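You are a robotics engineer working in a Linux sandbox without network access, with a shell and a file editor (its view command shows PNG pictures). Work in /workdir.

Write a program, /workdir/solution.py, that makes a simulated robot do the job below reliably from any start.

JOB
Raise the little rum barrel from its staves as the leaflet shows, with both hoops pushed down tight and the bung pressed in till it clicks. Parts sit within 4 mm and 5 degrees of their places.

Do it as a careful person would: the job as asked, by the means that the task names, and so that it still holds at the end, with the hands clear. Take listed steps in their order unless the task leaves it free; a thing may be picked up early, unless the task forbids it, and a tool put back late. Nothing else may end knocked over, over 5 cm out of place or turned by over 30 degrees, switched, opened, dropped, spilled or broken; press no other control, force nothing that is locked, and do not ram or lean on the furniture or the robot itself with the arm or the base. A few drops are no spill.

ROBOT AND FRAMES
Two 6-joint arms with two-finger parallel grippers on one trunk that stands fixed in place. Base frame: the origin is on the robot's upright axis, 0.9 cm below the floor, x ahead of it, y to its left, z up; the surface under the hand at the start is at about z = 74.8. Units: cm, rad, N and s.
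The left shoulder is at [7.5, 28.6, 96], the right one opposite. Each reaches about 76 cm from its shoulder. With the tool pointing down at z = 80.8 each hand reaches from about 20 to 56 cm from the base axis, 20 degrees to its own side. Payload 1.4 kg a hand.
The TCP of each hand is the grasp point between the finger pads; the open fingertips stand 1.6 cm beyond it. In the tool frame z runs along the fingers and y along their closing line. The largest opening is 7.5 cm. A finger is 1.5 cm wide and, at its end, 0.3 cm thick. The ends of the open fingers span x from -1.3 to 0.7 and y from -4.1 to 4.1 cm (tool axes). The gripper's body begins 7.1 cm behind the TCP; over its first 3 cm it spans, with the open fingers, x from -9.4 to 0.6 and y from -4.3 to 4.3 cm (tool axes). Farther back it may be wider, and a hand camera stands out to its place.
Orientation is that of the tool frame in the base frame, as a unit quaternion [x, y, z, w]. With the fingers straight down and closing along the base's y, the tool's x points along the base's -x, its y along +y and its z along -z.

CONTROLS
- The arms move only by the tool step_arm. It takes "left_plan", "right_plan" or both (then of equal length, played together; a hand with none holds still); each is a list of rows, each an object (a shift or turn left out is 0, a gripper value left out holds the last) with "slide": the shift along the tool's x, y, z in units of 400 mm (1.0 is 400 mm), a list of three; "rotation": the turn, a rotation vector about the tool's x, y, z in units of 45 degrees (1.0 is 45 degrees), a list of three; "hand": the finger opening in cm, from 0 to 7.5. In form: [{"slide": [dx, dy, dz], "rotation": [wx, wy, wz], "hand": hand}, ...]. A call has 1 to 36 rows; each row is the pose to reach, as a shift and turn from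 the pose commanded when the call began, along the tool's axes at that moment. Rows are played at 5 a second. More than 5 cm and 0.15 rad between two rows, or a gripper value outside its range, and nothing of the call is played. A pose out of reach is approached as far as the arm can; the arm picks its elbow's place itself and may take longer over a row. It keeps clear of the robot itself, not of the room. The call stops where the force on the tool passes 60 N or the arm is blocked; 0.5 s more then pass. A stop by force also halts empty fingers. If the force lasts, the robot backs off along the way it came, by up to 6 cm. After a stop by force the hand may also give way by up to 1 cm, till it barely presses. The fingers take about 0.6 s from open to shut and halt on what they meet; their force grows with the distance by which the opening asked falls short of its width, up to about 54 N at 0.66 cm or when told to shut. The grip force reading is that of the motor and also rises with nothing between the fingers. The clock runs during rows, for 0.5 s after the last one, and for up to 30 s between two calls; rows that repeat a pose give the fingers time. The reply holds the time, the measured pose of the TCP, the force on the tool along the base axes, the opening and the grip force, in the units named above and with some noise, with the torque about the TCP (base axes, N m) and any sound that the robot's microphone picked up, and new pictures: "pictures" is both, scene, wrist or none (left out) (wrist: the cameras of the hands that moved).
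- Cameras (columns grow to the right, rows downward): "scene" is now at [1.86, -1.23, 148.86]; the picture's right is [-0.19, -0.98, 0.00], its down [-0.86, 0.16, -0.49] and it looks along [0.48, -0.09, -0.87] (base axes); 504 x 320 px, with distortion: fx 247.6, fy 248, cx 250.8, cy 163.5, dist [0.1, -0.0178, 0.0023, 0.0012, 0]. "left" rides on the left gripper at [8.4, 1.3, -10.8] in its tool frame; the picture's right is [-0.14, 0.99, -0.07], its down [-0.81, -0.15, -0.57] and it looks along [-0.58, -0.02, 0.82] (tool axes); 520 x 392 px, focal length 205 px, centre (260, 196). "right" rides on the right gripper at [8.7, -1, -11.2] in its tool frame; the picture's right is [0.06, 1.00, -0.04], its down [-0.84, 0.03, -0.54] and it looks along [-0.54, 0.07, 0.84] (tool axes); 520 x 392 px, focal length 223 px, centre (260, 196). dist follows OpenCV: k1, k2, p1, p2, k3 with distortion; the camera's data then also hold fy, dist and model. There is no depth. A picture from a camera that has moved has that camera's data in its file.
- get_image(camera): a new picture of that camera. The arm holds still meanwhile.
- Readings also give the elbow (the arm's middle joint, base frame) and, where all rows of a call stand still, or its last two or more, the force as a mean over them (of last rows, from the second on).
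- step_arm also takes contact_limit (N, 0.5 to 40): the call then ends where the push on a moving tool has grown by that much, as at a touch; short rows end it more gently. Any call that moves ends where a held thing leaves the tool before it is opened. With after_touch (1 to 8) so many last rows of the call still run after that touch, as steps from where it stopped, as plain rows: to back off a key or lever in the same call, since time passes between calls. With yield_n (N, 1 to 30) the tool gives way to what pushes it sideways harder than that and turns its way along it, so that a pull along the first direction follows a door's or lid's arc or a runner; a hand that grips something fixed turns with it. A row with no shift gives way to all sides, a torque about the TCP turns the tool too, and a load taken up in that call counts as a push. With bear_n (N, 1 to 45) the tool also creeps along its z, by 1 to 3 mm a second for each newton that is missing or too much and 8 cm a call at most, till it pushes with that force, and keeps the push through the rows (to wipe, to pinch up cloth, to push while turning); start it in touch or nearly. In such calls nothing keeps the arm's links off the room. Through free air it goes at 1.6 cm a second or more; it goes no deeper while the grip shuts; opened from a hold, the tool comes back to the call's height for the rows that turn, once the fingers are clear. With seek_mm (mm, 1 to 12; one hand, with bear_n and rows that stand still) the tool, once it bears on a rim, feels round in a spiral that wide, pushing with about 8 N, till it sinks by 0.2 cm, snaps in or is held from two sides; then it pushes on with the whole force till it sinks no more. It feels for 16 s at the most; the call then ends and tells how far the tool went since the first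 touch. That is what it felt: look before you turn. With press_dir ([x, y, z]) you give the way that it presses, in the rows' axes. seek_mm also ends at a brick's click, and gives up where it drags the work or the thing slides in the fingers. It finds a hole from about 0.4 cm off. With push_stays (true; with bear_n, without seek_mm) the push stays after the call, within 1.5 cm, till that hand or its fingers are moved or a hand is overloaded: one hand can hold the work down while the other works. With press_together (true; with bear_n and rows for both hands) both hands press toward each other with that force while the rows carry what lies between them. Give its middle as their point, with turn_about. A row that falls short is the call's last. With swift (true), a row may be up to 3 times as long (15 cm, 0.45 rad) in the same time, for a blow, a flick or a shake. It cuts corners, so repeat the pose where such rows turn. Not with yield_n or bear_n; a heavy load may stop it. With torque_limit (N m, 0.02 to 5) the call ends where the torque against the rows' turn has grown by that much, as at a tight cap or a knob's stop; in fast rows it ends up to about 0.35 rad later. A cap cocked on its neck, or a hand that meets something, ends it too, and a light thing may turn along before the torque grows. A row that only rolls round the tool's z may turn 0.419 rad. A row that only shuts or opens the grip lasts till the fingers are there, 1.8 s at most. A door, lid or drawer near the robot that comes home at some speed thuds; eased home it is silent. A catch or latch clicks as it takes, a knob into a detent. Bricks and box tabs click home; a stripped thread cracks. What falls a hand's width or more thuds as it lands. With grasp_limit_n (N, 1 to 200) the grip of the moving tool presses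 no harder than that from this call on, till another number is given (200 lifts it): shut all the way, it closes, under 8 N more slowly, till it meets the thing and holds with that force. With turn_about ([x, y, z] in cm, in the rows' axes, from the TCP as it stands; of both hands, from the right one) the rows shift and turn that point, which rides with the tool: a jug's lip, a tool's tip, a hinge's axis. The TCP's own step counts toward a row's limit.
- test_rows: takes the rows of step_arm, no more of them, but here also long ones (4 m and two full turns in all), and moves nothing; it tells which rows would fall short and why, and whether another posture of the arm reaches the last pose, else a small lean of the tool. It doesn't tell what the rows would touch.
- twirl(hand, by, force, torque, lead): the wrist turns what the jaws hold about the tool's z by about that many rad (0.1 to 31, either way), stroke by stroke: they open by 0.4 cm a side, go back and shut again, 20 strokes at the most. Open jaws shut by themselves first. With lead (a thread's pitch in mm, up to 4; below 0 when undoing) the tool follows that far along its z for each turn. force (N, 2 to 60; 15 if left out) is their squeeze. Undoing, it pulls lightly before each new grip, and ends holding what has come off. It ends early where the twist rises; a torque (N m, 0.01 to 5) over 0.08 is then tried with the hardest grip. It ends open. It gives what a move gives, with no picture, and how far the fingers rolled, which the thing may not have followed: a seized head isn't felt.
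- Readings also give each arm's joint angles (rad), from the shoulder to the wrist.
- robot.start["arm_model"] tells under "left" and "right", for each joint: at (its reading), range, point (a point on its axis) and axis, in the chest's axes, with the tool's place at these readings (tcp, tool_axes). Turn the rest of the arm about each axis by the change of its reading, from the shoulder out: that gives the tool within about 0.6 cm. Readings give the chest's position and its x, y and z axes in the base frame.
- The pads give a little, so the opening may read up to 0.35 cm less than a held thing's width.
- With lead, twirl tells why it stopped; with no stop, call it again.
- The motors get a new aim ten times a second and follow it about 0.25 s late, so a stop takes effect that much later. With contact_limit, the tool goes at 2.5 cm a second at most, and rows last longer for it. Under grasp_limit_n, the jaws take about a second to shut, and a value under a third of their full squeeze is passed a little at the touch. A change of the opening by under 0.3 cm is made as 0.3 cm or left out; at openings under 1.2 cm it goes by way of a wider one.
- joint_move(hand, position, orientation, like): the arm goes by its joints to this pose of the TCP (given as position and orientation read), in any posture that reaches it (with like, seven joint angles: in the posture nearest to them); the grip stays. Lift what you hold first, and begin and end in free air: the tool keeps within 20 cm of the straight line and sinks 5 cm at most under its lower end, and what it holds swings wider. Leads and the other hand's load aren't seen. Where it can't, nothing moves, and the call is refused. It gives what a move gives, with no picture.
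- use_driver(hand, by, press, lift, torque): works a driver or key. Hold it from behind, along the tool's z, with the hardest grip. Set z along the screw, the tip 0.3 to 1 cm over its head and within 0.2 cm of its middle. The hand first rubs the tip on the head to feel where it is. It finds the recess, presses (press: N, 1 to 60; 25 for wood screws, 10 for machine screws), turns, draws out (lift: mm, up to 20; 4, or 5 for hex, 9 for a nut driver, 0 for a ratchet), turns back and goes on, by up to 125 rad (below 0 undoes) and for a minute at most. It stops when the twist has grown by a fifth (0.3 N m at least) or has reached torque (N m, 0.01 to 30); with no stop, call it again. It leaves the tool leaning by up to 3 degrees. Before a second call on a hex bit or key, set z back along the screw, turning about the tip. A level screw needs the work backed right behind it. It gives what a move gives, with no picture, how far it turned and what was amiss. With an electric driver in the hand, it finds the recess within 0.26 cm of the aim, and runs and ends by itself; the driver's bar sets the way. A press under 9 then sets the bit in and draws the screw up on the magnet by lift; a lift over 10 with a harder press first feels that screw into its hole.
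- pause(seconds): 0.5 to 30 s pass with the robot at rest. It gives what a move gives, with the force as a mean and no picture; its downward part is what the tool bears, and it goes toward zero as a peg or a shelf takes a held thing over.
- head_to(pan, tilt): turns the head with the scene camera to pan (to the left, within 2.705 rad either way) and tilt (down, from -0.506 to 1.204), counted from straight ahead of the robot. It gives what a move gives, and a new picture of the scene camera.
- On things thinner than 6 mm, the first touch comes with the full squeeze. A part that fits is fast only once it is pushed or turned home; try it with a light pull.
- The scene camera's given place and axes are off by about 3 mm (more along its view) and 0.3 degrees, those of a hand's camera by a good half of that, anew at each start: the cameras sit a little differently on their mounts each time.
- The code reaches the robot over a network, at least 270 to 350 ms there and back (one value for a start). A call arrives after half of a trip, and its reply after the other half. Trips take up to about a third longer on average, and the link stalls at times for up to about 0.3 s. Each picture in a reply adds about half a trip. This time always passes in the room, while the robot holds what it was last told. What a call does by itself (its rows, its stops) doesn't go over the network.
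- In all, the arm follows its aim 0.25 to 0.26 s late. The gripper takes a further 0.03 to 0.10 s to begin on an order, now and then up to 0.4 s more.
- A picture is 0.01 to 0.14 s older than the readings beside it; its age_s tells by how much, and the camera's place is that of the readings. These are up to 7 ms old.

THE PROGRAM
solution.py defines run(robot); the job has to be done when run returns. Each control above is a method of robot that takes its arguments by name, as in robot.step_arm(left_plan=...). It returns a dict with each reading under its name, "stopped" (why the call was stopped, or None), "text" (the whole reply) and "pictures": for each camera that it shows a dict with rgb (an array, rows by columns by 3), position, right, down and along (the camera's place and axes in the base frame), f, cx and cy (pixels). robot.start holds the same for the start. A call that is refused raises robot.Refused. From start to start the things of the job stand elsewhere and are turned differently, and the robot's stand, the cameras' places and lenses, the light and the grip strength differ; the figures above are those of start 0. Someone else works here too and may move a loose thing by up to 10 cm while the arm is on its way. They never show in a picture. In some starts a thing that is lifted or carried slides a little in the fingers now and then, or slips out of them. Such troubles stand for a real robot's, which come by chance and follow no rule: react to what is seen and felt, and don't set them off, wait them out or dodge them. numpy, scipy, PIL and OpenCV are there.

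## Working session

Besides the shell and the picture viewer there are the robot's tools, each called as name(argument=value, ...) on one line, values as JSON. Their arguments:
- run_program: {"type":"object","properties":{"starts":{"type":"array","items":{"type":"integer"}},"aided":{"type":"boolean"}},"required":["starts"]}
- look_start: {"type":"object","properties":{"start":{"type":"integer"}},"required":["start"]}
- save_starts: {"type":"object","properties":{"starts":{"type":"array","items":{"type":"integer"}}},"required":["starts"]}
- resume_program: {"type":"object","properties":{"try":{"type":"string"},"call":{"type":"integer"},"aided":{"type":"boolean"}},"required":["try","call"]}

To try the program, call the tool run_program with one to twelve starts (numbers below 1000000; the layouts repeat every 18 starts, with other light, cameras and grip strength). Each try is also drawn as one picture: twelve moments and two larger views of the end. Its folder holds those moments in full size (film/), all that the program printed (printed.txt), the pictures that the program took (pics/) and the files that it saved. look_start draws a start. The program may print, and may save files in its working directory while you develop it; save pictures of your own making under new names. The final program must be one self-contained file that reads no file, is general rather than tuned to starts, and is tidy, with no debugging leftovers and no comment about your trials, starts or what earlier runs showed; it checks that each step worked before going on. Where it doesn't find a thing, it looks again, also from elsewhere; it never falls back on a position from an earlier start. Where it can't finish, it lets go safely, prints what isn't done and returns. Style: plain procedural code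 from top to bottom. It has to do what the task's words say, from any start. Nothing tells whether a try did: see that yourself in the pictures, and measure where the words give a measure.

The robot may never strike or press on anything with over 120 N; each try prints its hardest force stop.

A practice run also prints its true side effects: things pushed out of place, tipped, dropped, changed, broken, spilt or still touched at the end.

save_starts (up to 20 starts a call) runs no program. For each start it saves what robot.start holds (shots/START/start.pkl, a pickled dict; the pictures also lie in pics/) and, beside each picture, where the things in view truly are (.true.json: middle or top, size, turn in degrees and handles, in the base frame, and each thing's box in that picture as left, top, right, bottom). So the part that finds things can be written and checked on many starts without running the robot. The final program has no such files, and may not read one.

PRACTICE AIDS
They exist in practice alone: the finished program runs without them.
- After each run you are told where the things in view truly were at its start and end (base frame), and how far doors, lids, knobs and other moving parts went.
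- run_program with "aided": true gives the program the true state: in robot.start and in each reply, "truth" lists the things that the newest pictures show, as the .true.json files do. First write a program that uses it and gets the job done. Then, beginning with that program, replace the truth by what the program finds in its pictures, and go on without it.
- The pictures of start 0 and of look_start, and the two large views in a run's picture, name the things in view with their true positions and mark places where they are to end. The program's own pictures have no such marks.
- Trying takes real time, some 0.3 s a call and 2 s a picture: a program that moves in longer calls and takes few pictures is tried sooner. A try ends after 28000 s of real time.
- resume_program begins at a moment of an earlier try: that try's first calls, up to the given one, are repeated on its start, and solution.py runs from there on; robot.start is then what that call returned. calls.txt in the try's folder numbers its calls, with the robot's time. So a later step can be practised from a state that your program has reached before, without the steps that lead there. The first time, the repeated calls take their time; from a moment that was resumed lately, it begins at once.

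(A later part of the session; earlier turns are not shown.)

```bash
cd /workdir && cat src/9_job.py
```

```text
# ---------------------------------------------------------------- the job

SURVEY = np.array([[0.89, -0.14, 1.63, 1.3, 1.6, 0.88], [-0.44, -0.21, 2.13, 1.01, 0.9, 1.86], [-0.42, -0.06, 1.89, 1.3, 1.41, -0.33],
                   [0.9, 0.15, 1.86, 0.75, 2.32, -1.83], [0.64, 0.74, 0.84, 1.3, 1.79, -1.89], [0.05, 0.47, 1.28, 1.42, 1.98, -1.83],
                   [-0.31, 0.28, 1.4, 1.13, 1.53, -1.88], [-0.47, -0.24, 1.88, 0.93, 1.57, -1.68]])
MOST_TROUBLES = 11
BARREL_TOP = GROOVE_HEIGHT + 2 * STAVE_END
SEAT_HEIGHTS = {"wide hoop": 12.8, "head": 16.35, "small hoop": 16.39, "bung": 17.28}
PRESSED_AT = {"wide hoop": (6.35, 1.76), "head": (3.0, 0.78), "small hoop": (5.45, 1.48), "bung": (0, 2.8)}     # radius, height
FLEX = 0.03       # how far the fingertips give unknown to the motors, in cm per N
SPIRAL = spin(EZ, np.arange(19) * 1.1) @ shift(np.r_[np.linspace(0, 0.4, 18), 0]) @ spin(EZ, np.arange(19) * -1.1)


def get_bearings(w):
    views = []
    for hand in HANDS:
        set_command(w, hand, tool_pose(hand, PARKED))
    for hand in HANDS:
        for q in [*SURVEY, PARKED]:
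            if set_command(w, hand, tool_pose(hand, q)):
                views.append(picture(w, hand))
    calibrate(w, views)
    find_table(w, views)
    find_size(w, views)
    find_things(w, views, KINDS)
    take_stock(w, views)
    dev_look(w, views)  # DEV
    say("stock", " ".join("%s:%s" % (t["kind"][:4], "LOST" if t["T"] is None else "%d" % (100 * t["support"])) for t in w["things"]))  # DEV


def look_around(w):
    """Looks over the table from fresh places, also at where missing things last were."""
    views = []
    missing = [thing["was"][:3, 3] for thing in w["things"] if thing["T"] is None and "was" in thing]
    for hand in HANDS:
        if w["arms"][hand]["held"]:
            continue
        scene, tour = scene_for(w, hand, 0), list((SURVEY + w["dice"].normal(0, 0.04, SURVEY.shape)))
        for point in missing[:2]:
            q, cameras = viewpoints(w, hand, np.r_[point[:2], w["table"]], (34, 40), (0.9, 1.2))
            high = tool_pose(hand, q)[:, 2, 3] > w["table"] + 20
            tour += [first_clear(w, scene, q[high], cameras[high, :3, 3] @ way, 3) for way in (EX, -EX + EY, -EX - EY)]
        for q in tour:
            if q is not None and clearance(scene, q)[0] > 2.5 and attempt(w, travel, hand, q, 0):
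                views.append(picture(w, hand))
        park(w, hand)
    take_stock(w, views)
    for thing in w["things"]:
        thing["sought"] += 1
    dev_look(w, views)  # DEV
    say("stock", " ".join("%s:%s" % (t["kind"][:4], "LOST" if t["T"] is None else "%d" % (100 * t["support"])) for t in w["things"]))  # DEV
    if the(w, "foot")["T"] is None:
        raise RuntimeError("no foot was found")
    note_seats(w)


def site_costs(w, sites):
    """For each of these sites of the foot: how awkward its farthest slot and the barrel's top are for the hands."""
    grips = grips_for(w, "oak stave")
    tools = stave_seat(w, np.arange(0, 8, 0.5), 4.5, 1.5)[:, None] @ grips["T"][by_upper_end(grips) & (grips["slide"] == 0)]
    tools = shift(*sites.T, w["table"])[:, None, None] @ tools
    room = np.max([postures(w, hand, tools)[1] for hand in HANDS], (0, 3)).min(1)
    return 1.2 / room.clip(0.01) + 0.1 * norm(sites - [38, 0]) + 0.6 * (sites[:, 0] - 43).clip(0)


def slide_foot(w, site, turns):
    """Slides the foot by its band along the table to a site, and turns it by one of these angles on the way."""
    foot, grips, options = the(w, "foot"), grips_for(w, "foot"), []
    shares = np.linspace(0, 1, 8)
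    ways = shift(*np.outer(site - foot["T"][:2, 3], shares))[:, None] @ foot["T"] @ spin(EZ, np.outer(shares, turns))
    for hand in HANDS:
        q, room = postures(w, hand, ways[:, None] @ grips["T"][:, None])
        room = room[1:].min(0) * (abs(np.diff(q, axis=0)).max((0, -1)) < 0.5)
        onward = np.where(room.max(1) > 0.03, 0.1 / room.max(1).clip(0.03), np.inf)
        scene = scene_for(w, hand, 1.5, [foot], alone=True)
        for stage in q[1::2, np.arange(len(room)), room.argmax(1)]:
            onward = with_air(scene, stage, onward, 0.3)
        costs, openings = taking_costs(w, hand, foot, grips, onward)
        options.append((costs.min(), hand, costs.argmin(), openings[costs.argmin()], room[costs.argmin()].argmax()))
    cost, hand, number, opening, turn = min(options)
    say("slide foot", foot["T"][:2, 3], site, turns[turn], hand, cost)  # DEV
    if np.isinf(cost):
        free_up(w, foot, site)
        raise RuntimeError("no hand could slide the foot")
    foot["missed"].append(foot["T"] @ grips["T"][number])
    approach(w, hand, foot, grips["T"][number], opening)
    close_on(w, hand, foot, grips, number)
    try:
        glide(w, hand, *shift(0, 0, 0.2) @ ways[:, turn] @ inverse(w["arms"][hand]["grip"]), step=0.4)
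        steer(w, hand, {"T": pose()}, ways[-1, turn], [hand], 0.7, 2, 2)
    finally:
        if holder(w, foot):
            let_go(w, hand, 1.5)
    look(w, hand, reaches=(12, 7, 4, 2))
    park(w, hand)
    confirm(w, foot)


def place_foot(w):
    """Stands the foot where the hands reach all round it, with nothing lying on it."""
    foot, sites = the(w, "foot"), np.transpose(grid(np.arange(30, 50.1, 1.0), np.arange(-16, 16.1, 1.0)))
    awkward = site_costs(w, sites) + 99 * (inside_table(w, sites) < 10)
    for _ in range(10):
        others, here = known(w, foot), foot["T"][:2, 3]
        gaps = np.array([plan_of(w, [other]).query(np.linspace(here, sites, 6))[0] - 8.3 * w["size"] for other in others])
        on_it = gaps[:, 0, 0] < [-1.8 if hull(w, other)[:, 2].max() < w["table"] + 3.5 else -0.3 for other in others]
        met = (gaps[:, -1] < 0.7) | (gaps.min(1) < np.minimum(gaps[:, 0] - 0.15, 0.4))
        bother = np.array([1.5 + 3 * upright(other, other["T"]) if other["kind"] in PARTS else 99 for other in others])
        costs = awkward + bother @ met + 0.2 * (2.5 - gaps[:, -1]).clip(0, 1.8).sum(0)
        moving = costs.min() < site_costs(w, here[None])[0] - 1.3
        site = sites[costs.argmin()] if moving else here
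        in_way = [other for other, hit in zip(others, on_it | moving & met[:, costs.argmin()]) if hit and other["kind"] in PARTS]
        say("site", site, [t["kind"] for t in in_way])  # DEV
        if in_way:
            move_part(w, in_way, site)
        elif moving:
            slide_foot(w, site, np.linspace(-0.9, 0.9, 7))
        else:
            return
    raise RuntimeError("no room for the foot")


def move_part(w, things, site):
    """Lays the handiest of these parts aside. Where it can't be taken yet, does one thing toward that."""
    thing = min(things, key=lambda thing: len(burden(w, thing)) * 99 + min(ease_of_taking(w, thing), 50))
    if at_hand(w, thing):
        set_down(w, thing, free_places(w, thing, site))
    elif not free_up(w, thing, site):
        raise RuntimeError("no way to get at the %s" % thing["kind"])


def gather_parts(w):
    """Brings nearer the parts that no hand could take with the barrel standing in the way."""
    while w["gathered"] < 6:
        foot = the(w, "foot")["T"]
        later = w | {"things": w["things"] + [{"kind": "tap stave", "T": foot @ stave_seat(w, slot, out=0.5)} for slot in range(8)]}
        hard = [thing for thing in loose(w, *PARTS) if ease_of_taking(later, thing, neighbours(w, thing)) > 9]
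        if not hard:
            return
        w["gathered"] += 1
        move_part(w, hard, foot[:2, 3])


def band_view(w, slot):
    """A low, close picture of the foot's band at this slot, if a hand can take one."""
    frame = the(w, "foot")["T"] @ spin(EZ, slot * EIGHTH) @ shift(6 * w["size"], 0, 3.5 * w["size"])
    point, options = frame[:3, 3], []
    for hand in HANDS:
        scene = scene_for(w, hand, 0, alone=True)
        q, cameras = viewpoints(w, hand, point, (13, 15, 18, 22), (0.2, 0.35, 0.5, 0.65))
        sight = cameras[:, :3, 3] - point
        cost = norm(sight) / 15 - 3 * unit(sight) @ frame[:3, 0] + w["dice"].uniform(0, 0.2, len(q))
        cost += sum(np.isfinite(scene["points"].query(point + far * unit(sight), distance_upper_bound=0.8)[0]) for far in range(3, 13))
        best = first_clear(w, scene, q, cost, 2)
        if best is not None:
            options.append((cost[norm(q - best).argmin()], hand, best))
    cost, hand, q = min(options, key=lambda option: option[0], default=(np.inf, None, None))
    say("band view", slot, cost, hand)  # DEV
    if cost > 0.5:
        return []
    park(w, OTHER[hand])
    travel(w, hand, q, 0)
    views = look(w, hand, reaches=(12, 7, 4, 2))
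    confirm(w, the(w, "foot"))
    return views


def rivet_scores(w, view):
    """For each half degree round the foot: how clearly the view shows two bright dots side by side on its band."""
    bearing, z = np.meshgrid(np.radians(np.arange(0, 360, 0.5)), np.arange(3.1, 4.3, 0.05))
    radius, foot = np.interp(z, [GROOVE_HEIGHT, BAND_HEIGHT], [5.72, 6.29]), the(w, "foot")["T"]
    points = w["size"] * np.stack([radius * np.cos(bearing), radius * np.sin(bearing), z], -1)
    ahead = apply(inverse(view["T"]) @ foot @ spin(EZ, -yaw_of(foot)), points)
    spots = pixels(view, ahead)
    depth, _ = first_hits(view, faces_in_view(w, view, known(w)), spots[::7].reshape(-1, 2))
    seen = (depth.reshape(4, -1) > ahead[::7, :, 2] - 0.4).all(0) & sample(view["clear"], spots).all(0)
    band = gaussian_filter(tones(sample(view["smooth"], spots))[..., 0], 1.5, mode=("nearest", "wrap"))
    around = [np.roll(band, np.round(7 * way[:2]).astype(int), (0, 1)) for way in spin(EZ, np.arange(8) * EIGHTH)[:, 0]]
    dots = (band - np.sort(around, 0)[-3])[7:-7]
    pairs = np.minimum(np.roll(dots, 7, 1), np.roll(dots, -8, 1)).max(0) * minimum_filter1d(seen, 45, mode="wrap")
    return np.clip(pairs - 0.02, 0, 0.2)


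def find_rivets(w):
    """Counts the foot's slots from the one over the rivets of its band. Where they can't be seen, turns the foot."""
    foot, scores = the(w, "foot"), np.zeros(720)
    for slot in range(8):
        for view in band_view(w, slot) if scores.max() < 0.14 else ():
            scores += gaussian_filter(rivet_scores(w, view), 2, mode="wrap")
    say("rivets", scores.max() * 100, 100 * np.roll(scores, 30 - scores.argmax())[60:].max())  # DEV
    if scores.max() < 0.015 + 2 * np.roll(scores, 30 - scores.argmax())[60:].max():
        if not burden(w, foot):
            slide_foot(w, foot["T"][:2, 3], [1.3, 1.6, 1.9])
        raise RuntimeError("the foot's rivets were not to be seen")
    foot["T"] = foot["T"] @ spin(EZ, np.radians(scores.argmax() / 2) - yaw_of(foot["T"]))
    say("rivets off by", [(t['yaw'] - 90 - np.degrees(yaw_of(foot["T"])) + 180) % 360 - 180 for t in DEV["truth"] if t["name"] == "barrel foot"])  # DEV
    foot["seat"] = "foot"
    note_seats(w)


def ready_foot(w):
    lay_aside(w)
    place_foot(w)
    gather_parts(w)
    find_rivets(w)


def note_seats(w):
    """Notes which staves stand in which slots of the foot. A foot that was lost takes its turn from the tap stave in it."""
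    foot = the(w, "foot")
    for thing in sorted(known(w), key=lambda thing: thing["kind"] != "tap stave"):
        if upright(thing, thing["T"]) and not holder(w, thing):
            marks = w["size"] * LEADING_POINTS[thing["kind"]]
            leading = thing["kind"] == "tap stave" and foot["seat"] is None
            x, y = (inverse(foot["T"]) @ thing["T"])[:2, 3]
            seats = foot["T"] @ stave_seat(w, np.array([np.arctan2(y, x) / EIGHTH]) if leading else np.arange(8))
            miss = norm(apply(seats, marks) - apply(thing["T"], marks)).max(1)
            thing["seat"] = int(miss.argmin()) if miss.min() < 0.65 and thing["T"][2, 2] > 0.97 else None
            if leading and thing["seat"] == 0:
                foot.update(T=foot["T"] @ spin(EZ, np.arctan2(y, x)), seat="foot")


def stave_seat(w, slot, height=0.0, out=0.0, lean=0.0, aside=0.0):
    """In the foot's frame: a stave in its slot, or with its lower end so far from there."""
    heel = w["size"] * np.array([-1.1, 0, -STAVE_END])
    return (spin(EZ, slot * EIGHTH) @ shift(w["size"] * STAVE_RADIUS + heel[0] + out, aside, w["size"] * GROOVE_HEIGHT + height)
            @ spin(EY, lean) @ shift(*-heel))


def take_posts(w, hand, first, last, point, facing, opening=None):
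    """Takes a hand to the first of the poses that it is to work in, and the other to watch the point; all in the foot's frame."""
    foot = the(w, "foot")
    working = joints_for(hand, foot["T"] @ np.array([first, last]))
    park(w, OTHER[hand])
    travel(w, hand, working[0], opening)
    watch(w, OTHER[hand], apply(foot["T"], point), working, foot["T"][:3, :3] @ facing)
    views = look(w, *HANDS, reaches=(12, 7, 4, 2))
    confirm(w, foot)
    return views


def bring(w, things, places, point, facing=0 * EX):
    """Holds one of these like things over one of these places in the foot's frame. Gives hand, thing and place."""
    hand, number = fetch(w, things, the(w, "foot")["T"] @ places)
    thing, in_hand = w["arms"][hand]["held"], w["arms"][hand]["grip"]
    views = take_posts(w, hand, hovering(thing, places[number]) @ inverse(in_hand), places[number] @ inverse(in_hand), point, facing)
    if thing["support"] < 0.7:
        views = relocate(w, thing, slipped(w, thing), *HANDS)
    confirm(w, thing)
    if study_staves(w, views, [thing]):
        raise RuntimeError("the stave in hand is the wrong one or the wrong way round")
    snap(w, "over")  # DEV
    return hand, thing, places[number]


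def raise_stave(w, slot):
    foot, seat = the(w, "foot"), stave_seat(w, slot)
    things = loose(w, STAVES[slot == 0])
    astray = [thing for thing in things if norm(thing["T"][:2, 3] - foot["T"][:2, 3]) < 8 or holder(w, thing)]
    hand, thing, _ = bring(w, astray or things, seat[None], apply(seat, -3 * EZ), seat[:3, 0])
    steer(w, hand, foot, stave_seat(w, slot, 3.6, 1.0, 0.04), HANDS, 0.2)
    steer(w, hand, foot, stave_seat(w, slot, 3.3, 0.25, 0.04), HANDS, 0.12)
    for out in (0.13, 0.3, 0.5, 0.7):      # the band guides it past the edge of the foot's middle
        steer(w, hand, foot, stave_seat(w, slot, 1.7, out, 0.03), HANDS, out)
        steer(w, hand, foot, stave_seat(w, slot, 0.7, out, 0.02), HANDS, 0.1 + out, 2, 1.2)
        steer(w, hand, foot, stave_seat(w, slot, -0.2, out / 2 - 0.1, 0.01), HANDS, 0.2 + out, 2, 2)
        for push in (2, 4):
            if (thing["T"] - foot["T"] @ seat)[2, 3] > 0.35:
                say("wiggle", (inverse(foot["T"] @ seat) @ thing["T"])[2, 3])  # DEV
                work_in(w, hand, 2 * out * seat[:3, 0] - push * EZ, *seat @ SPIRAL)
        if (thing["T"] - foot["T"] @ seat)[2, 3] < 0.6:
            break
    else:
        raise RuntimeError("the %s would not go into its slot" % thing["kind"])
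    let_go(w, hand)
    look(w, *HANDS)
    say("seated", slot, difference(inverse(foot["T"] @ stave_seat(w, slot)) @ thing["T"], pose()) * [57, 57, 57, 1, 1, 1], thing["support"])  # DEV
    confirm(w, thing)
    note_seats(w)
    if thing["seat"] != slot:
        raise RuntimeError("the %s does not stand in its slot" % thing["kind"])


def seat_of(w, kind, rise=0.0, yaw=0.0):
    """In the foot's frame: a hoop, the head or the bung in its place, or so far above it."""
    return shift(0, 0, w["size"] * SEAT_HEIGHTS[kind] + rise) @ spin(EZ, yaw)


def off_seat(w, thing):
    """How far a hoop, the head or the bung is above its place, how far beside it, and how much it is tilted."""
    T = inverse(the(w, "foot")["T"] @ seat_of(w, thing["kind"])) @ thing["T"]
    say("  off seat", thing["kind"], T[2, 3], T[:2, 3], np.degrees(T[:2, 2]), thing["support"])  # DEV
    return T[2, 3], norm(T[:2, 3]), norm(T[:2, 2])


def on_the_way_down(w, kind, height, T):
    """Poses, level, tilted or cocked and turned as this one, of a part between its place on the barrel and this height above it."""
    foot = the(w, "foot")["T"]
    stage, bearing = grid(np.arange(6), np.arange(0, 6.2, 1.05))
    rise = height * np.array([0, 0.25, 0.5, 0.75, 1, 0.25])[stage]
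    tilt = np.where(stage < 5, np.minimum(rise, height - rise) / 6, 0.28)
    poses = foot @ seat_of(w, kind, rise, bearing) @ spin(EY, tilt) @ spin(EZ, yaw_of(inverse(foot) @ T) - bearing)
    return poses[(tilt > 0) | (bearing == 0)]


def find_on_barrel(w, thing):
    """Finds a part that may have sunk or tilted on its way down to its place."""
    relocate(w, thing, [thing["T"], *on_the_way_down(w, thing["kind"], off_seat(w, thing)[0], thing["T"])], *HANDS)
    confirm(w, thing, 0.45 if thing["kind"] in HOOPS else 0.35)


def plan_press(w, thing, pressed, berth):
    """The hand and its pose, in the foot's frame, for pressing a part where it stands high, away from the sides just pressed.
    Near the staves' tops the fingers keep further out by the berth. On the bung they stand as square as they can."""
    foot, (radius, height) = the(w, "foot")["T"], w["size"] * np.array(PRESSED_AT[thing["kind"]])
    bearing, lean, slant, yaw = grid(np.arange(0, 6.2, 0.26), [-0.1, 0, 0.1, 0.2], np.arange(-0.45, 0.5, 0.15), np.arange(-0.9, 1, 0.3))
    out = spin(EZ, bearing)[:, :3, 0]
    now = inverse(foot) @ thing["T"]
    spots = now[:3, 3] + height * now[:3, 2] + radius * (out - np.outer(out @ now[:3, 2], now[:3, 2]))
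    spots += out * np.interp(w["size"] * BARREL_TOP - spots[:, 2:], [0.8, 2.3], [berth, 0])
    tools = shift(*spots.T) @ spin(EZ, bearing) @ spin(EY, np.pi + lean) @ spin(EX, slant) @ spin(EZ, yaw) @ shift(0, 0, -FINGERTIP)
    used = sum(weight * out @ side for weight, side in zip((0.6, 0.4), pressed[::-1]))
    own = 3 * abs(lean - 0.03) + 4 * slant ** 2 + 0.7 * yaw ** 2 + (used - 5 * spots[:, 2]) / (np.ptp(spots[:, 2]) + 0.4)
    if thing["kind"] == "bung":
        own = abs(tools[:, 2, :2]) @ [30, 10] + w["dice"].uniform(0, len(pressed), len(tools))
        tools = tools @ shift(*np.clip(tools[:, 2, :2] * [3, 1], -0.5, 0.5).T)
    options = []
    for hand in HANDS:
        costs, q = reach_costs(w, hand, 0.06, *(foot @ shift(0, 0, up) @ tools for up in (0, -1.5, 3)))
        costs = with_air(scene_for(w, hand, 0, [thing], alone=True), q, costs + own, -0.6)
        options.append((costs.min(), hand, tools[costs.argmin()], out[costs.argmin()]))
    cost, *plan = min(options, key=lambda option: option[0])
    if np.isinf(cost):
        raise RuntimeError("no hand can press on the %s" % thing["kind"])
    return plan


def press(w, thing, force, pressed, berth=0.0, enough=-0.7):
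    """Presses a part down with the shut fingertips, and notes the side. Gives how far short of its place the tips stayed.
    It ends early when that is down to enough."""
    foot = the(w, "foot")
    hand, place, side = plan_press(w, thing, pressed, berth)
    say("press", thing["kind"], hand, foot["T"][:3, :3] @ side, (foot["T"] @ place)[:3, 2], berth)  # DEV
    pressed.append(side)
    take_posts(w, hand, shift(0, 0, 3) @ place, place, place[:3, 3] * [0.5, 0.5, 1] - 2 * EZ, side, 0)
    steer(w, hand, foot, shift(0, 0, 1.8) @ place, HANDS, 0.25, 2)
    steer(w, hand, foot, shift(0, 0, 0.7) @ place, HANDS, 0.15, 3, 1)
    glide(w, hand, foot["T"] @ shift(0, 0, -0.3) @ place, step=0.3)
    for push in (2, 4, 6, 9, *range(force % 6 + 12, force + 1, 6)):
        push_down(w, hand, foot["T"] @ place, push, 0.2 * (thing["kind"] == "bung" and push > 15))
        tip = apply(inverse(foot["T"] @ seat_of(w, thing["kind"])) @ tool(w, hand), FINGERTIP * EZ)
        short = tip[2] - w["size"] * PRESSED_AT[thing["kind"]][1] + FLEX * push
        say("  tip", push, norm(tip[:2]), short)  # DEV
        if short < enough or w["clicked"] and thing["kind"] == "bung":
            break
    ease_off(w, hand)
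    glide(w, hand, shift(0, 0, 4) @ tool(w, hand))
    find_on_barrel(w, thing)
    return short


def high_side(w, thing):
    """How far the highest side of a hoop or of the head is above its place."""
    rise, _, tilt = off_seat(w, thing)
    return rise + tilt * PRESSED_AT[thing["kind"]][0]


def riding(w, hoop):
    """Whether a side of the hoop rests on the staves' tops."""
    return high_side(w, hoop) > w["size"] * (BARREL_TOP - SEAT_HEIGHTS[hoop["kind"]]) - 0.15


def fit_hoop(w, kind):
    """Lays a hoop over the staves and drives it down, side after side."""
    foot, thing, pressed, berth = the(w, "foot"), the(w, kind), [], 0.35 * (kind == "wide hoop")
    if holder(w, thing) or off_seat(w, thing)[1] > 1.5 or riding(w, thing) and at_hand(w, thing):
        hand, _, place = bring(w, [thing], shift(0, 0, w["size"] * BARREL_TOP - 0.5) @ spin(EZ, np.arange(0, 6.2, 0.26)), BARREL_TOP * EZ)
        for height, within in ((1.6, 0.3), (0.8, 0.12), (0.3, 0.3), (0, 0.4)):
            steer(w, hand, foot, shift(0, 0, height) @ place, HANDS, within, 3)
        for push in (4, 8, 12) if kind == "small hoop" else ():
            work_in(w, hand, -push * EZ, *place @ SPIRAL[:None if riding(w, thing) else 1])
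        let_go(w, hand)
        find_on_barrel(w, thing)
        snap(w, "laid on")  # DEV
    while len(pressed) < 3 or high_side(w, thing) > 0.3:
        if len(pressed) >= (3 if riding(w, thing) else 10):
            raise RuntimeError("the %s would not go down" % kind)
        before = high_side(w, thing)
        barely_on = kind == "small hoop" and before > 0.9      # a full press would cock it onto the staves' tops
        short = press(w, thing, 25 if len(pressed) < 4 else 38, pressed, berth, before - 0.45 if barely_on else -0.7)
        if high_side(w, thing) > max(before - 0.4, 1.5):
            berth += 0.15 if short > 2.8 else -0.1
        snap(w, "pressed")  # DEV
    thing["seat"] = kind


def work_in(w, hand, push, *places):
    """Moves what the hand holds over these places while it pushes so, all in the foot's frame, and looks."""
    foot = the(w, "foot")["T"]
    bear(w, hand, foot[:3, :3] @ push, *foot @ places @ inverse(w["arms"][hand]["grip"]))
    check_hold(w, hand)
    look(w, *HANDS)
    w["arms"][hand]["held"]["kind"] in STAVES or off_seat(w, w["arms"][hand]["held"])  # DEV


def fit_head(w):
    """Dips one edge of the head between the staves, slides it home against them, and levels it onto their ledge."""
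    foot, thing, pressed = the(w, "foot"), the(w, "head"), []
    if holder(w, thing) or abs(off_seat(w, thing)[0]) > 0.9:
        hand, _, seat = bring(w, [thing], seat_of(w, "head", 0, np.arange(8) * EIGHTH), BARREL_TOP * EZ)
        steer(w, hand, foot, seat @ shift(-0.6, 0, 2.7) @ spin(EY, HEAD_DIP), HANDS, 0.15, 3)
        steer(w, hand, foot, seat @ shift(-0.6, 0, 1.9) @ spin(EY, HEAD_DIP), HANDS, 0.25, 2)
        work_in(w, hand, -3 * EZ, seat @ shift(-0.6) @ spin(EY, HEAD_DIP))
        wiggle = shift(0, 0.3 * np.array([0, 1, -1, 1, -1, 0])) @ spin(EZ, 0.04 * np.array([0, 1, 1, -1, -1, 0]))
        for tilt in (HEAD_DIP, 0.12, 0.05, 0):
            work_in(w, hand, 7 * tilt * seat[:3, 0] - 4 * EZ, *seat @ shift(2 * tilt) @ wiggle @ spin(EY, tilt))
        for push in (6, 9, 12):
            if off_seat(w, thing)[0] > 0.3:
                work_in(w, hand, -push * EZ, *seat @ SPIRAL)
        work_in(w, hand, -EZ, seat)
        let_go(w, hand)
        find_on_barrel(w, thing)
    for _ in range(3):
        rise, aside, tilt = off_seat(w, thing)
        if rise + 4 * tilt < 0.35 and aside < 0.5:
            thing["seat"] = "head"
            return
        press(w, thing, 15, pressed)
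    raise RuntimeError("the head would not go in")


def insert_bung(w):
    """Feels the bung into the head's hole, and pushes it in as far as the fingers can follow."""
    foot, thing = the(w, "foot"), the(w, "bung")
    hand, _, seat = bring(w, [thing], seat_of(w, "bung", 1.0, np.arange(0, 6.2, 0.26)), BARREL_TOP * EZ)
    for height, within in ((1.4, 0.2), (0.6, 0.08), (0.2, 0.2)):
        seat[:2, 3] = apply(inverse(foot["T"]) @ the(w, "head")["T"], 2.2 * EZ)[:2]
        steer(w, hand, foot, shift(0, 0, height) @ seat, HANDS, within, 3)
    w["clicked"] = False
    for push in (3, 4, 6, 8):
        work_in(w, hand, -push * EZ, *seat @ SPIRAL[:1 if push == 3 else None])
        if off_seat(w, thing)[0] < 1.2 * w["size"] and norm((inverse(foot["T"] @ seat) @ thing["T"])[:2, 3]) < 0.25:
            break
    else:
        raise RuntimeError("the bung did not find its hole")
    snap(w, "bung in")  # DEV
    place = foot["T"] @ seat @ inverse(w["arms"][hand]["grip"])
    for push in (9, 13, 17, 22, 28, 34, 40):
        if not (w["clicked"] or w["arms"][hand]["adrift"]):
            push_down(w, hand, place, push)
    let_go(w, hand)
    find_on_barrel(w, thing)


def fit_bung(w):
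    thing, pressed = the(w, "bung"), []
    if holder(w, thing) or max(off_seat(w, thing) * np.array([0.8, 2, 5])) > 1:
        insert_bung(w)
    while not w["clicked"] or off_seat(w, thing)[0] > 0.45:
        if len(pressed) == 3:
            raise RuntimeError("the bung did not click home")
        press(w, thing, 50, pressed)
    thing["seat"] = "bung"


def withdraw(w, hand):
    """Backs the hand off the straight way that gives it the most air, and parks it."""
    if w["arms"][hand]["push"].any():
        ease_off(w, hand)
    scene, start = scene_for(w, hand), tool(w, hand)
    if clearance(scene, joints(w, hand))[0] < 1:
        ways = unit(np.array([EZ, -start[:3, 2], EZ - start[:3, 2], EZ - EX]))
        q, room = postures(w, hand, shift(*np.transpose(np.arange(1, 6)[:, None, None] * ways)) @ start)
        air = np.where(room.min(1) > 0, clearance(scene, q).reshape(room.shape).clip(max=1).sum(1), -99)
        glide(w, hand, shift(*5 * ways[air.argmax()]) @ start)
    park(w, hand)


def lay_aside(w, keep=(), anyhow=False):
    """Empties the hands of all but these things; anyhow, as they hang in the fingers."""
    for arm in w["arms"].values():
        if arm["held"] and not any(arm["held"] is thing for thing in keep):
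            turn = (spin(EY, np.pi - 0.5) @ arm["grip"])[:3, :3] if anyhow else None
            set_down(w, arm["held"], free_places(w, arm["held"], site_of(w), turn))


def recover(w, kind, troubles):
    """Before a step that needs such a part: clears the hands away, and looks for what is missing or may have moved."""
    for hand in sorted(HANDS, key=lambda hand: bool(w["arms"][hand]["held"])):
        withdraw(w, hand)
    if troubles % 3 == 0 < troubles:
        lay_aside(w, (), troubles > 3)
    unsought = any(thing["T"] is None and thing["sought"] < 2 for thing in w["things"])
    if unsought or troubles % 2 == 0 < troubles or the(w, "foot")["T"] is None or not loose(w, kind):
        look_around(w)
    if not loose(w, kind) and steps_left(w)[0][1] == kind:
        raise RuntimeError("no %s was found" % kind)


def steps_left(w):
    """The steps still to do, in the leaflet's order: what each is called, the part that it needs, and how it is done."""
    steps = {"foot": ("foot", "foot", ready_foot)}
    steps |= {slot: ("stave %d" % (slot + 1), STAVES[slot == 0], raise_stave, slot) for slot in range(8)}
    for kind, *how in (("wide hoop", fit_hoop, "wide hoop"), ("head", fit_head), ("small hoop", fit_hoop, "small hoop"), ("bung", fit_bung)):
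        steps[kind] = (kind, kind, *how)
    return [step for seat, step in steps.items() if not any(thing["seat"] == seat for thing in w["things"])]


def attempt(w, step, *details):
    """Tells whether the step went through without a trouble."""
    try:
        step(w, *details)
    except Exception as trouble:
        say(traceback.format_exc()) if not isinstance(trouble, RuntimeError) else 0  # DEV
        say("TROUBLE", trouble, traceback.format_exc().count("File"), [l.split()[-1] for l in traceback.format_exc().split("\n") if "File" in l])  # DEV
        print("Trouble:", trouble)
        return False
    return True


def build(w):
    """Does the steps in their order. A step that runs into trouble is begun anew from what is then seen."""
    troubles = 0
    for _ in range(80):
        if not steps_left(w) or troubles > MOST_TROUBLES:
            return
        name, kind, *how = steps_left(w)[0]
        snap(w, "step " + name)  # DEV
        if attempt(w, recover, kind, troubles) and (steps_left(w)[0][0] != name or attempt(w, *how)):
            troubles = 0
        else:
            troubles += 1


def run(robot):
    w = new_world(robot)
    if any(attempt(w, get_bearings) for _ in range(3)):
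        build(w)
        any(attempt(w, lay_aside, (), number > 0) for number in range(4))
        for hand in HANDS * 2:
            attempt(w, withdraw, hand)
    if steps_left(w):
        print("Not done:", ", ".join(step[0] for step in steps_left(w)))
```

```bash
cd /workdir && cat src/7_moving.py && sed -n 236,273p src/8_taking.py
```

```text
# ---------------------------------------------------------------- keeping clear of things

AIR = np.array([1.7, 1.6, 2.8, 1.8, 1.6])      # gaps kept on the way from place to place; the last is from the table's edge
PARKED = np.array([-0.45, -0.1, 1.6, 1.2, 1.57, 0])
DRAWN_IN = np.array([0.3, 0.25, 2.25, 0.95, 1.57, 0])
JOINT_WEIGHT = np.array([1.5, 1.5, 1.2, 0.8, 0.7, 0.5])
ROSETTE = np.sin(np.arange(1, 31) * np.pi / 6)[:, None] * spin(EZ, np.arange(30) * np.pi / 30)[:, :2, 0]
BALL_MARGIN = np.r_[np.tile(np.interp(FINGER_BALLS[:, 2], [-7, -1], [0.4, 0]), 2), [0.4] * len(PALM_BALLS), [1.0] * 10]


def hull(w, thing):
    """Points on a thing's skin and edges, with a berth around the tap."""
    shape = SHAPES[thing["kind"]]
    berth = (0.5 * (shape["paint"] == BRASS)[:, None] * shape["normal"])[shape["skin face"]]
    return apply(thing["T"], w["size"] * np.r_[shape["skin"] + berth, shape["edge"][shape["crease"]]])


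def scene_for(w, hand, opening=None, without=(), alone=False):
    """What this arm has to keep clear of, and what it carries."""
    arm, other = w["arms"][hand], w["arms"][OTHER[hand]]
    points = [hull(w, thing)[::4 if thing["kind"] == "leaflet" else 1]
              for thing in known(w, arm["held"], other["held"] if alone else None, *without)]
    points = np.concatenate(points + [np.zeros((1, 3))])
    scene = {"hand": hand, "opening": arm["opening"] if opening is None else opening, "load": np.zeros((0, 3)),
             "points": cKDTree(points, balanced_tree=False), "floor": w["table"], "misread": joint_errors(w, hand, DRAWN_IN),
             "other": None if alone else arm_balls(OTHER[hand], joints(w, OTHER[hand]), other["opening"])}
    return carrying(w, scene, arm["held"], arm["grip"]) if arm["held"] else scene


def carrying(w, scene, thing, in_hand):
    points = SHAPES[thing["kind"]]["edge"]
    return scene | {"load": apply(in_hand, w["size"] * points[np.linspace(0, len(points) - 1, 90).astype(int)])}


def body_gaps(points):
    """How far these points are from the room that the robot keeps for its own body: chest plate, mast and shoulders."""
    x, y, z = np.moveaxis(points, -1, 0)
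    beyond = np.array([[x - 16, x - 10, np.hypot(x - 6, abs(y) - 30) - 5.5], [z - 88, abs(y) - 11, z - 100]]).clip(0)
    return np.hypot(*beyond).min(0)


def gaps_around(scene, q):
    """For each posture: how far the arm is from the things and from all else, then the same for its load, up to 3 cm."""
    centres, radii = arm_balls(scene["hand"], q, scene["opening"])
    load = apply(tool_pose(scene["hand"], q), scene["load"])
    centres, radii = np.concatenate([centres, load], 1), np.r_[radii + BALL_MARGIN, np.zeros(load.shape[1])]
    things, rest = np.zeros(centres.shape[:2]), centres[..., 2] - scene["floor"]
    as_read = np.concatenate([arm_balls(scene["hand"], q - scene["misread"], 7.5)[0], load], 1)
    rest = np.minimum(rest, body_gaps(np.array([centres + 1.5 * EX, as_read])).min(0))
    for group, reach in ((radii < 1, 4), (radii >= 1, 9)):
        things[:, group] = scene["points"].query(centres[:, group], eps=0.03, distance_upper_bound=reach)[0]
    if scene["other"]:
        apart = cdist(centres.reshape(-1, 3), scene["other"][0]) - scene["other"][1]
        rest = np.minimum(rest, apart.min(1).reshape(rest.shape))
    return np.concatenate([part.min(-1, initial=3.0) for part in np.split(np.array([things, rest]) - radii, [len(BALL_MARGIN)], -1)]).T


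def clearance(scene, q):
    q = np.reshape(q, (-1, 6))
    return np.concatenate([gaps_around(scene, q[first:first + 1000]).min(1) for first in range(0, len(q), 1000)])


def joint_line(start, goal, step):
    return np.linspace(start, goal, int(norm((goal - start) * JOINT_WEIGHT) / step) + 2)


def tool_line(start, goal, step):
    change = difference(goal, start)
    shares = np.linspace(0, 1, int(max(norm(change[3:]), 15 * norm(change[:3])) / step) + 2)[1:]
    return np.array([nudged(start, share * change) for share in shares])


def plan_route(w, scene, start, goal):
    """Postures that lead from start to goal through free air, with any load kept over the table."""
    def air(q):
        inside = inside_table(w, apply(tool_pose(scene["hand"], q), scene["load"]).mean(1)) - 1 if len(scene["load"]) else np.full(len(q), 3.0)
        return np.c_[gaps_around(scene, q), inside]

    def passable(q):
        away = [end.min() + care * (end - end.min()) + 4 * norm((q - at) * JOINT_WEIGHT)[:, None] for end, at in zip(ends, (start, goal))]
        return (air(q) >= np.minimum(np.minimum(*away), 0.4 + care * (AIR - 0.4))).all(1)

    ends, trees = air(np.array([start, goal])) - 0.15, ([[start]], [[goal]])       # each entry of a tree is a route from that end
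    for round_number in range(70):
        care = np.interp(round_number, [12, 60], [1, 0])
        tips = [np.array([route[-1] for route in tree]) for tree in trees]
        apart = cdist(tips[0] * JOINT_WEIGHT, tips[1] * JOINT_WEIGHT)
        for _ in range(min(round_number * 3 + 1, 6)):
            a, b = np.unravel_index(np.argmin(apart + w["dice"].uniform(0, 9, (len(apart), 1)) + w["dice"].uniform(0, 9, len(apart.T))), apart.shape)
            if passable(joint_line(tips[0][a], tips[1][b], 0.04)).all():
                route, short = trees[0][a] + trees[1][b][::-1], [0]
                while short[-1] < len(route) - 1:
                    short.append(next(k for k in range(len(route) - 1, 0, -1)
                                      if k == short[-1] + 1 or passable(joint_line(route[short[-1]], route[k], 0.04)).all()))
                return [route[k] for k in short]
        for tree, tip in zip(trees, tips):
            aims = w["dice"].choice(tip, 30) + w["dice"].normal([0, -0.5, 0, 0, 0, 0], 1 / JOINT_WEIGHT, (30, 6)) * w["dice"].uniform(0.05, 0.7, (30, 1))
            aims = aims.clip(JOINT_LOW + 0.15, JOINT_HIGH - 0.15)
            nearest = cdist(aims * JOINT_WEIGHT, tip * JOINT_WEIGHT).argmin(1)
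            step = (aims - tip[nearest]) / np.maximum(norm((aims - tip[nearest]) * JOINT_WEIGHT) / 0.4, 1)[:, None]
            lines = tip[nearest] + np.linspace(0.1, 1, 10)[:, None, None] * step
            free = passable(lines.reshape(-1, 6)).reshape(10, -1).cumprod(0).sum(0)
            tree.extend([tree[nearest[k]] + [lines[free[k] - 2, k]] for k in np.flatnonzero(free > 1)])
    raise RuntimeError("no free way for the %s arm" % scene["hand"])


def postures(w, hand, poses):
    """True joint angles for these tool poses, and how far the motors then are from their stops."""
    q = joints_for(hand, poses)
    made_up = q - joints_for(hand, shift(*-root_shift(w, hand)) @ poses)
    read = q - w["arms"][hand]["errors"][:6] - made_up / np.maximum(abs(made_up).max(-1, keepdims=True) / MOST_MADE_UP, 1)
    return q, np.minimum(joint_room(read), joint_room(q + [0, 0, 0.1, 0, 0, 0]))


# ---------------------------------------------------------------- moving and looking

def play_rows(w, hand, commands, opening=None, **manner):
    arm = w["arms"][hand]
    rows = [{"slide": (step[:3, 3] / 40).tolist(), "rotation": (Rotation.from_matrix(step[:3, :3]).as_rotvec() / EIGHTH).tolist()}
            for step in inverse(arm["command"]) @ commands]
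    if opening is not None:
        rows[0]["hand"] = float(np.clip(opening, 0, 7.5))
    reply = w["robot"].step_arm(**{hand + "_plan": rows}, **manner)
    note_readings(w, reply)
    DEV['cmd'] = commands[-1]; dev_reply(w, hand, reply)  # DEV
    short = "out of reach" in reply["text"]
    arm.update(command=commands[-1], adrift=arm["adrift"] or short)
    if reply["stopped"] or short and not (arm["push"].any() or set_command(w, hand, commands[-1])):
        arm.update(command=read_pose(reply, hand), adrift=True, push=0 * EZ)
        set_command(w, hand, arm["command"])
        check_hold(w, hand)
        raise RuntimeError("the %s arm was stopped: %s" % (hand, reply["stopped"] or "out of reach"))


def strain(w, hand, q, push):
    """How far the soft joints' commands have to lead them, to push so with the fingertips, or with a held thing that they also bear."""
    arm, T = w["arms"][hand], tool_pose(hand, q)
    if arm["held"]:
        return (push + WEIGHTS[arm["held"]["kind"]] * EZ) @ jacobian(hand, q, (T @ arm["grip"])[:3, 3])[3:] / STIFFNESS
    return push @ jacobian(hand, q, apply(T, FINGERTIP * EZ))[3:] / STIFFNESS


def follow(w, hand, path, opening=None, push=0 * EZ):
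    """Goes through these true postures, leading each joint by what friction, load and push hold back."""
    arm = w["arms"][hand]
    at, way, lead, commands = arm["read"], arm["way"], np.zeros(6), [arm["command"]]
    errors = joint_errors(w, hand, at)
    for q, arm["push"] in zip(path, np.linspace(arm["push"] * push.any(), push, len(path) + 1)[1:]):
        errors = joint_errors(w, hand, q - joint_errors(w, hand, q - errors, way), way)
        way, lead = np.clip(way + (q - errors - at) / 0.003, -1, 1), np.clip(lead + 2.5 * (q - errors - at), -LAG, LAG)
        at = q - errors
        motors = np.clip(at + lead + strain(w, hand, q, arm["push"]), JOINT_LOW - 0.02, JOINT_HIGH + 0.02)
        commands.extend(tool_line(commands[-1], tool_pose(hand, motors), 2.1))
    arm["aim"] = at  # DEV
    for first in range(1, len(commands), 36):
        play_rows(w, hand, commands[first:first + 36], opening)


def glide(w, hand, *poses, step=0.7, push=0 * EZ):
    """Moves the tool along straight lines through these poses."""
    line = np.concatenate([tool_line(a, b, step) for a, b in zip((tool(w, hand),) + poses, poses)])
    path, room = postures(w, hand, np.repeat(line, 1 + push.any() * 4 // len(line), 0))
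    if room.min() < -0.05:
        raise RuntimeError("out of the %s arm's reach" % hand)
    follow(w, hand, path, push=push)


def bear(w, hand, push, *poses):
    """Pushes with this force while the tool passes over these poses, at whatever height it has got to."""
    sunk = tool(w, hand)[2, 3] - poses[0][2, 3]
    glide(w, hand, *shift(0, 0, sunk) @ poses, step=0.3, push=push)


def push_down(w, hand, T, force, sway=0.0):
    """Pushes down at this pose, and rocks sideways with this share of the force. What would take too long a lead of the joints,
    the robot's own pressing adds, along the way in which the soft arm has to be led for a straight push."""
    arm, q = w["arms"][hand], joints(w, hand)
    give, at_tool = strain(w, hand, q, -np.eye(3)) - strain(w, hand, q, 0 * EZ), jacobian(hand, q, T[:3, 3])[3:]
    led = min(force, 0.24 / abs(give[2]).max(), (13 - 5 * sway) / norm(at_tool @ give[2]))
    if not arm["adrift"] or not arm["push"].any():
        bear(w, hand, -led * EZ, T)
    aim, motors = arm["command"], joints_for(hand, arm["command"])
    rows = tool_pose(hand, np.clip(motors + sway * led * ROSETTE @ give[:2], JOINT_LOW - 0.02, JOINT_HIGH + 0.02))
    if force > led + 2 or arm["adrift"]:
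        way, arm["adrift"] = unit(np.linalg.solve(at_tool @ np.linalg.inv(jacobian(hand, motors, aim[:3, 3]))[:, 3:], at_tool @ give[2])), True
        say("  creep", way)  # DEV
        play_rows(w, hand, rows, bear_n=float(np.clip(-way[2] * force, 1, 45)), push_stays=True, press_dir=(way @ aim[:3, :3]).tolist())
    elif sway:
        play_rows(w, hand, rows)


def ease_off(w, hand):
    """Ends a push, with the tool staying where it is."""
    w["arms"][hand]["push"] = 0 * EZ
    if not set_command(w, hand, tool_pose(hand, w["arms"][hand]["read"])):
        glide(w, hand, tool(w, hand))


def travel(w, hand, goal, opening=None):
    """Takes the arm to a posture through free air."""
    arm = w["arms"][hand]
    scene = scene_for(w, hand, max(opening or 0, arm["opening"]))
    route = plan_route(w, scene, joints(w, hand), goal)
    path = np.concatenate([joint_line(a, b, 0.075) for a, b in zip(route, route[1:])])
    arm["trim"] = np.zeros(3)
    follow(w, hand, path, opening)
    if abs(arm["read"] - joints_for(hand, arm["command"])).max() > 0.12:
        ease_off(w, hand)
        raise RuntimeError("the %s arm was held up on its way" % hand)
    set_command(w, hand, arm["command"])
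    check_hold(w, hand)


def set_command(w, hand, T):
    """Gives the arm an absolute aim, from which later rows are counted."""
    try:
        reply = w["robot"].joint_move(hand=hand, position=T[:3, 3].tolist(),
                                      orientation=Rotation.from_matrix(T[:3, :3]).as_quat().tolist())
    except w["robot"].Refused as refusal:
        print("refused", refusal)  # DEV
        return False
    note_readings(w, reply)
    w["arms"][hand].update(command=read_pose(reply, hand) if reply["stopped"] else T, adrift=bool(reply["stopped"]))
    return not reply["stopped"]


def set_fingers(w, hand, opening):
    play_rows(w, hand, [w["arms"][hand]["command"]] * 2, opening)


def check_hold(w, hand):
    arm = w["arms"][hand]
    if arm["held"] and arm["opening"] < min(arm["width"] / 4, 0.3):
        thing, arm["held"] = arm["held"], None
        lose(thing)
        raise RuntimeError("the %s slipped out of the %s hand" % (thing["kind"], hand))


def picture(w, hand):
    reply = w["robot"].get_image(camera=hand)
    note_readings(w, reply)
    return new_view(w, hand, reply["pictures"][hand]) | {"call": DEV["n"]}  # DEV
    return new_view(w, hand, reply["pictures"][hand])


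def look(w, *hands, reaches=(8, 4, 2)):
    """Takes pictures with these hands and corrects all beliefs by them."""
    views = [picture(w, hand) for hand in hands]
    for thing in known(w):
        forget(w, thing["terms"], np.repeat([0.015, 0.12] if holder(w, thing) else [0.002, 0.02], 3), 1.0)
    fit_world(w, views, reaches, PLAY / 4, 42)
    dev_look(w, views)  # DEV
    return views


def viewpoints(w, hand, point, distances, slopes):
    """Postures in which this hand's camera has the point in the free part of its picture, and the cameras' poses."""
    bearing, slope, distance, roll, aside = grid(np.arange(0, 6.2, 0.35), slopes, distances, np.arange(0, 6.2, 0.4), [-0.35, 0, 0.35])
    cameras = (shift(*point) @ spin(EZ, bearing) @ spin(EY, np.pi / 2 + slope) @ shift(0, 0, -distance) @ spin(EZ, roll)
               @ spin(EY, aside) @ spin(EX, -0.33))
    q, room = postures(w, hand, cameras @ inverse(mount(w, hand)))
    return q[room > 0.08], cameras[room > 0.08]


def first_clear(w, scene, q, cost, air):
    """The cheapest of these postures that has so much air around it."""
    order = np.argsort(cost)[:1500]
    for first in range(0, len(order), 50):
        clear = clearance(scene, q[order[first:first + 50]]) >= air
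        if clear.any():
            return q[order[first + clear.argmax()]]
    return None


def watch(w, hand, point, working, facing=0 * EX):
    """Takes this hand to where its camera sees the point while the other arm is in the working postures."""
    centres, radii = arm_balls(OTHER[hand], working, 4)
    centres, radii = centres[:, radii > 1].reshape(-1, 3), np.tile(radii[radii > 1], len(working))
    q, cameras = viewpoints(w, hand, point, (20, 24, 29, 35), (0.35, 0.6, 0.85))
    sight = cameras[:, :3, 3] - point
    hidden = sum((cdist(point + share * sight, centres) < radii + 1).any(1) for share in (0.3, 0.45, 0.6, 0.8))
    alike = abs(unit(sight) @ unit((tool_pose(OTHER[hand], working[-1]) @ mount(w, OTHER[hand]))[:3, 3] - point))
    cost = norm(sight) / 12 + 2 * hidden + alike - 0.8 * unit(sight) @ facing + 0.15 * norm((q - joints(w, hand)) * JOINT_WEIGHT)
    scene = scene_for(w, hand)
    scene["other"] = (np.r_[scene["other"][0], centres, [point]], np.r_[scene["other"][1], radii + 2, 7])
    best = first_clear(w, scene, q, cost, 2.5)
    travel(w, hand, PARKED if best is None else best)
        inspect(w, thing, *HANDS)


def chance_fit(thing):
    """How much support a wrong pose may gain by chance, with so few of a thing's edge points in view."""
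    return 1.25 / np.sqrt(thing["shown"] + 1)


def relocate(w, thing, guesses, *eyes):
    """Finds a thing that may have jumped to near any of these poses, the likeliest first.
    The less of a held thing is in view, the better any pose but the first has to fit."""
    views, found = [picture(w, hand) for hand in eyes], []
    others = [other for other in known(w, thing, the(w, "leaflet")) if any(in_sight(view, other, 42) for view in views)]
    for T in guesses:
        guess = {"kind": thing["kind"], "T": T}
        share = settle(w, views, guess, others, (14, 8, 4, 2), ANY_WAY / 2)
        found.append((share - bool(found and holder(w, thing)) * chance_fit(guess), guess["T"]))
        share, T = max(found, key=lambda pair: pair[0])
        if share > 0.85 - 0.004 * len(found):
            break
    say("  inspect", len(found), found[0][0], share, difference(T, thing["T"]))  # DEV
    put(w, thing, T if share > 0.5 else thing["T"], [0.04] * 3 + [0.3] * 3)
    fit_world(w, views, (6, 4, 2), PLAY / 4, 42)
    dev_look(w, views)  # DEV
    return views


def slipped(w, thing):
    """Poses that a held thing may have got to by sliding or turning in the fingers."""
    fingers = tool(w, holder(w, thing))
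    slips = w["dice"].normal(0, [0.12, 0.2, 0.06, 0.5, 0.1, 0.5], (80, 6)) * np.interp(np.arange(80), [0, 15, 35, 80], [0, 1.5, 1.5, 3.5])[:, None]
    return [fingers @ nudged(pose(), slip) @ inverse(fingers) @ thing["T"] for slip in slips]


def inspect(w, thing, *eyes):
    """Finds how a held thing sits in the hand."""
    study_staves(w, relocate(w, thing, slipped(w, thing), *eyes), [thing])
```

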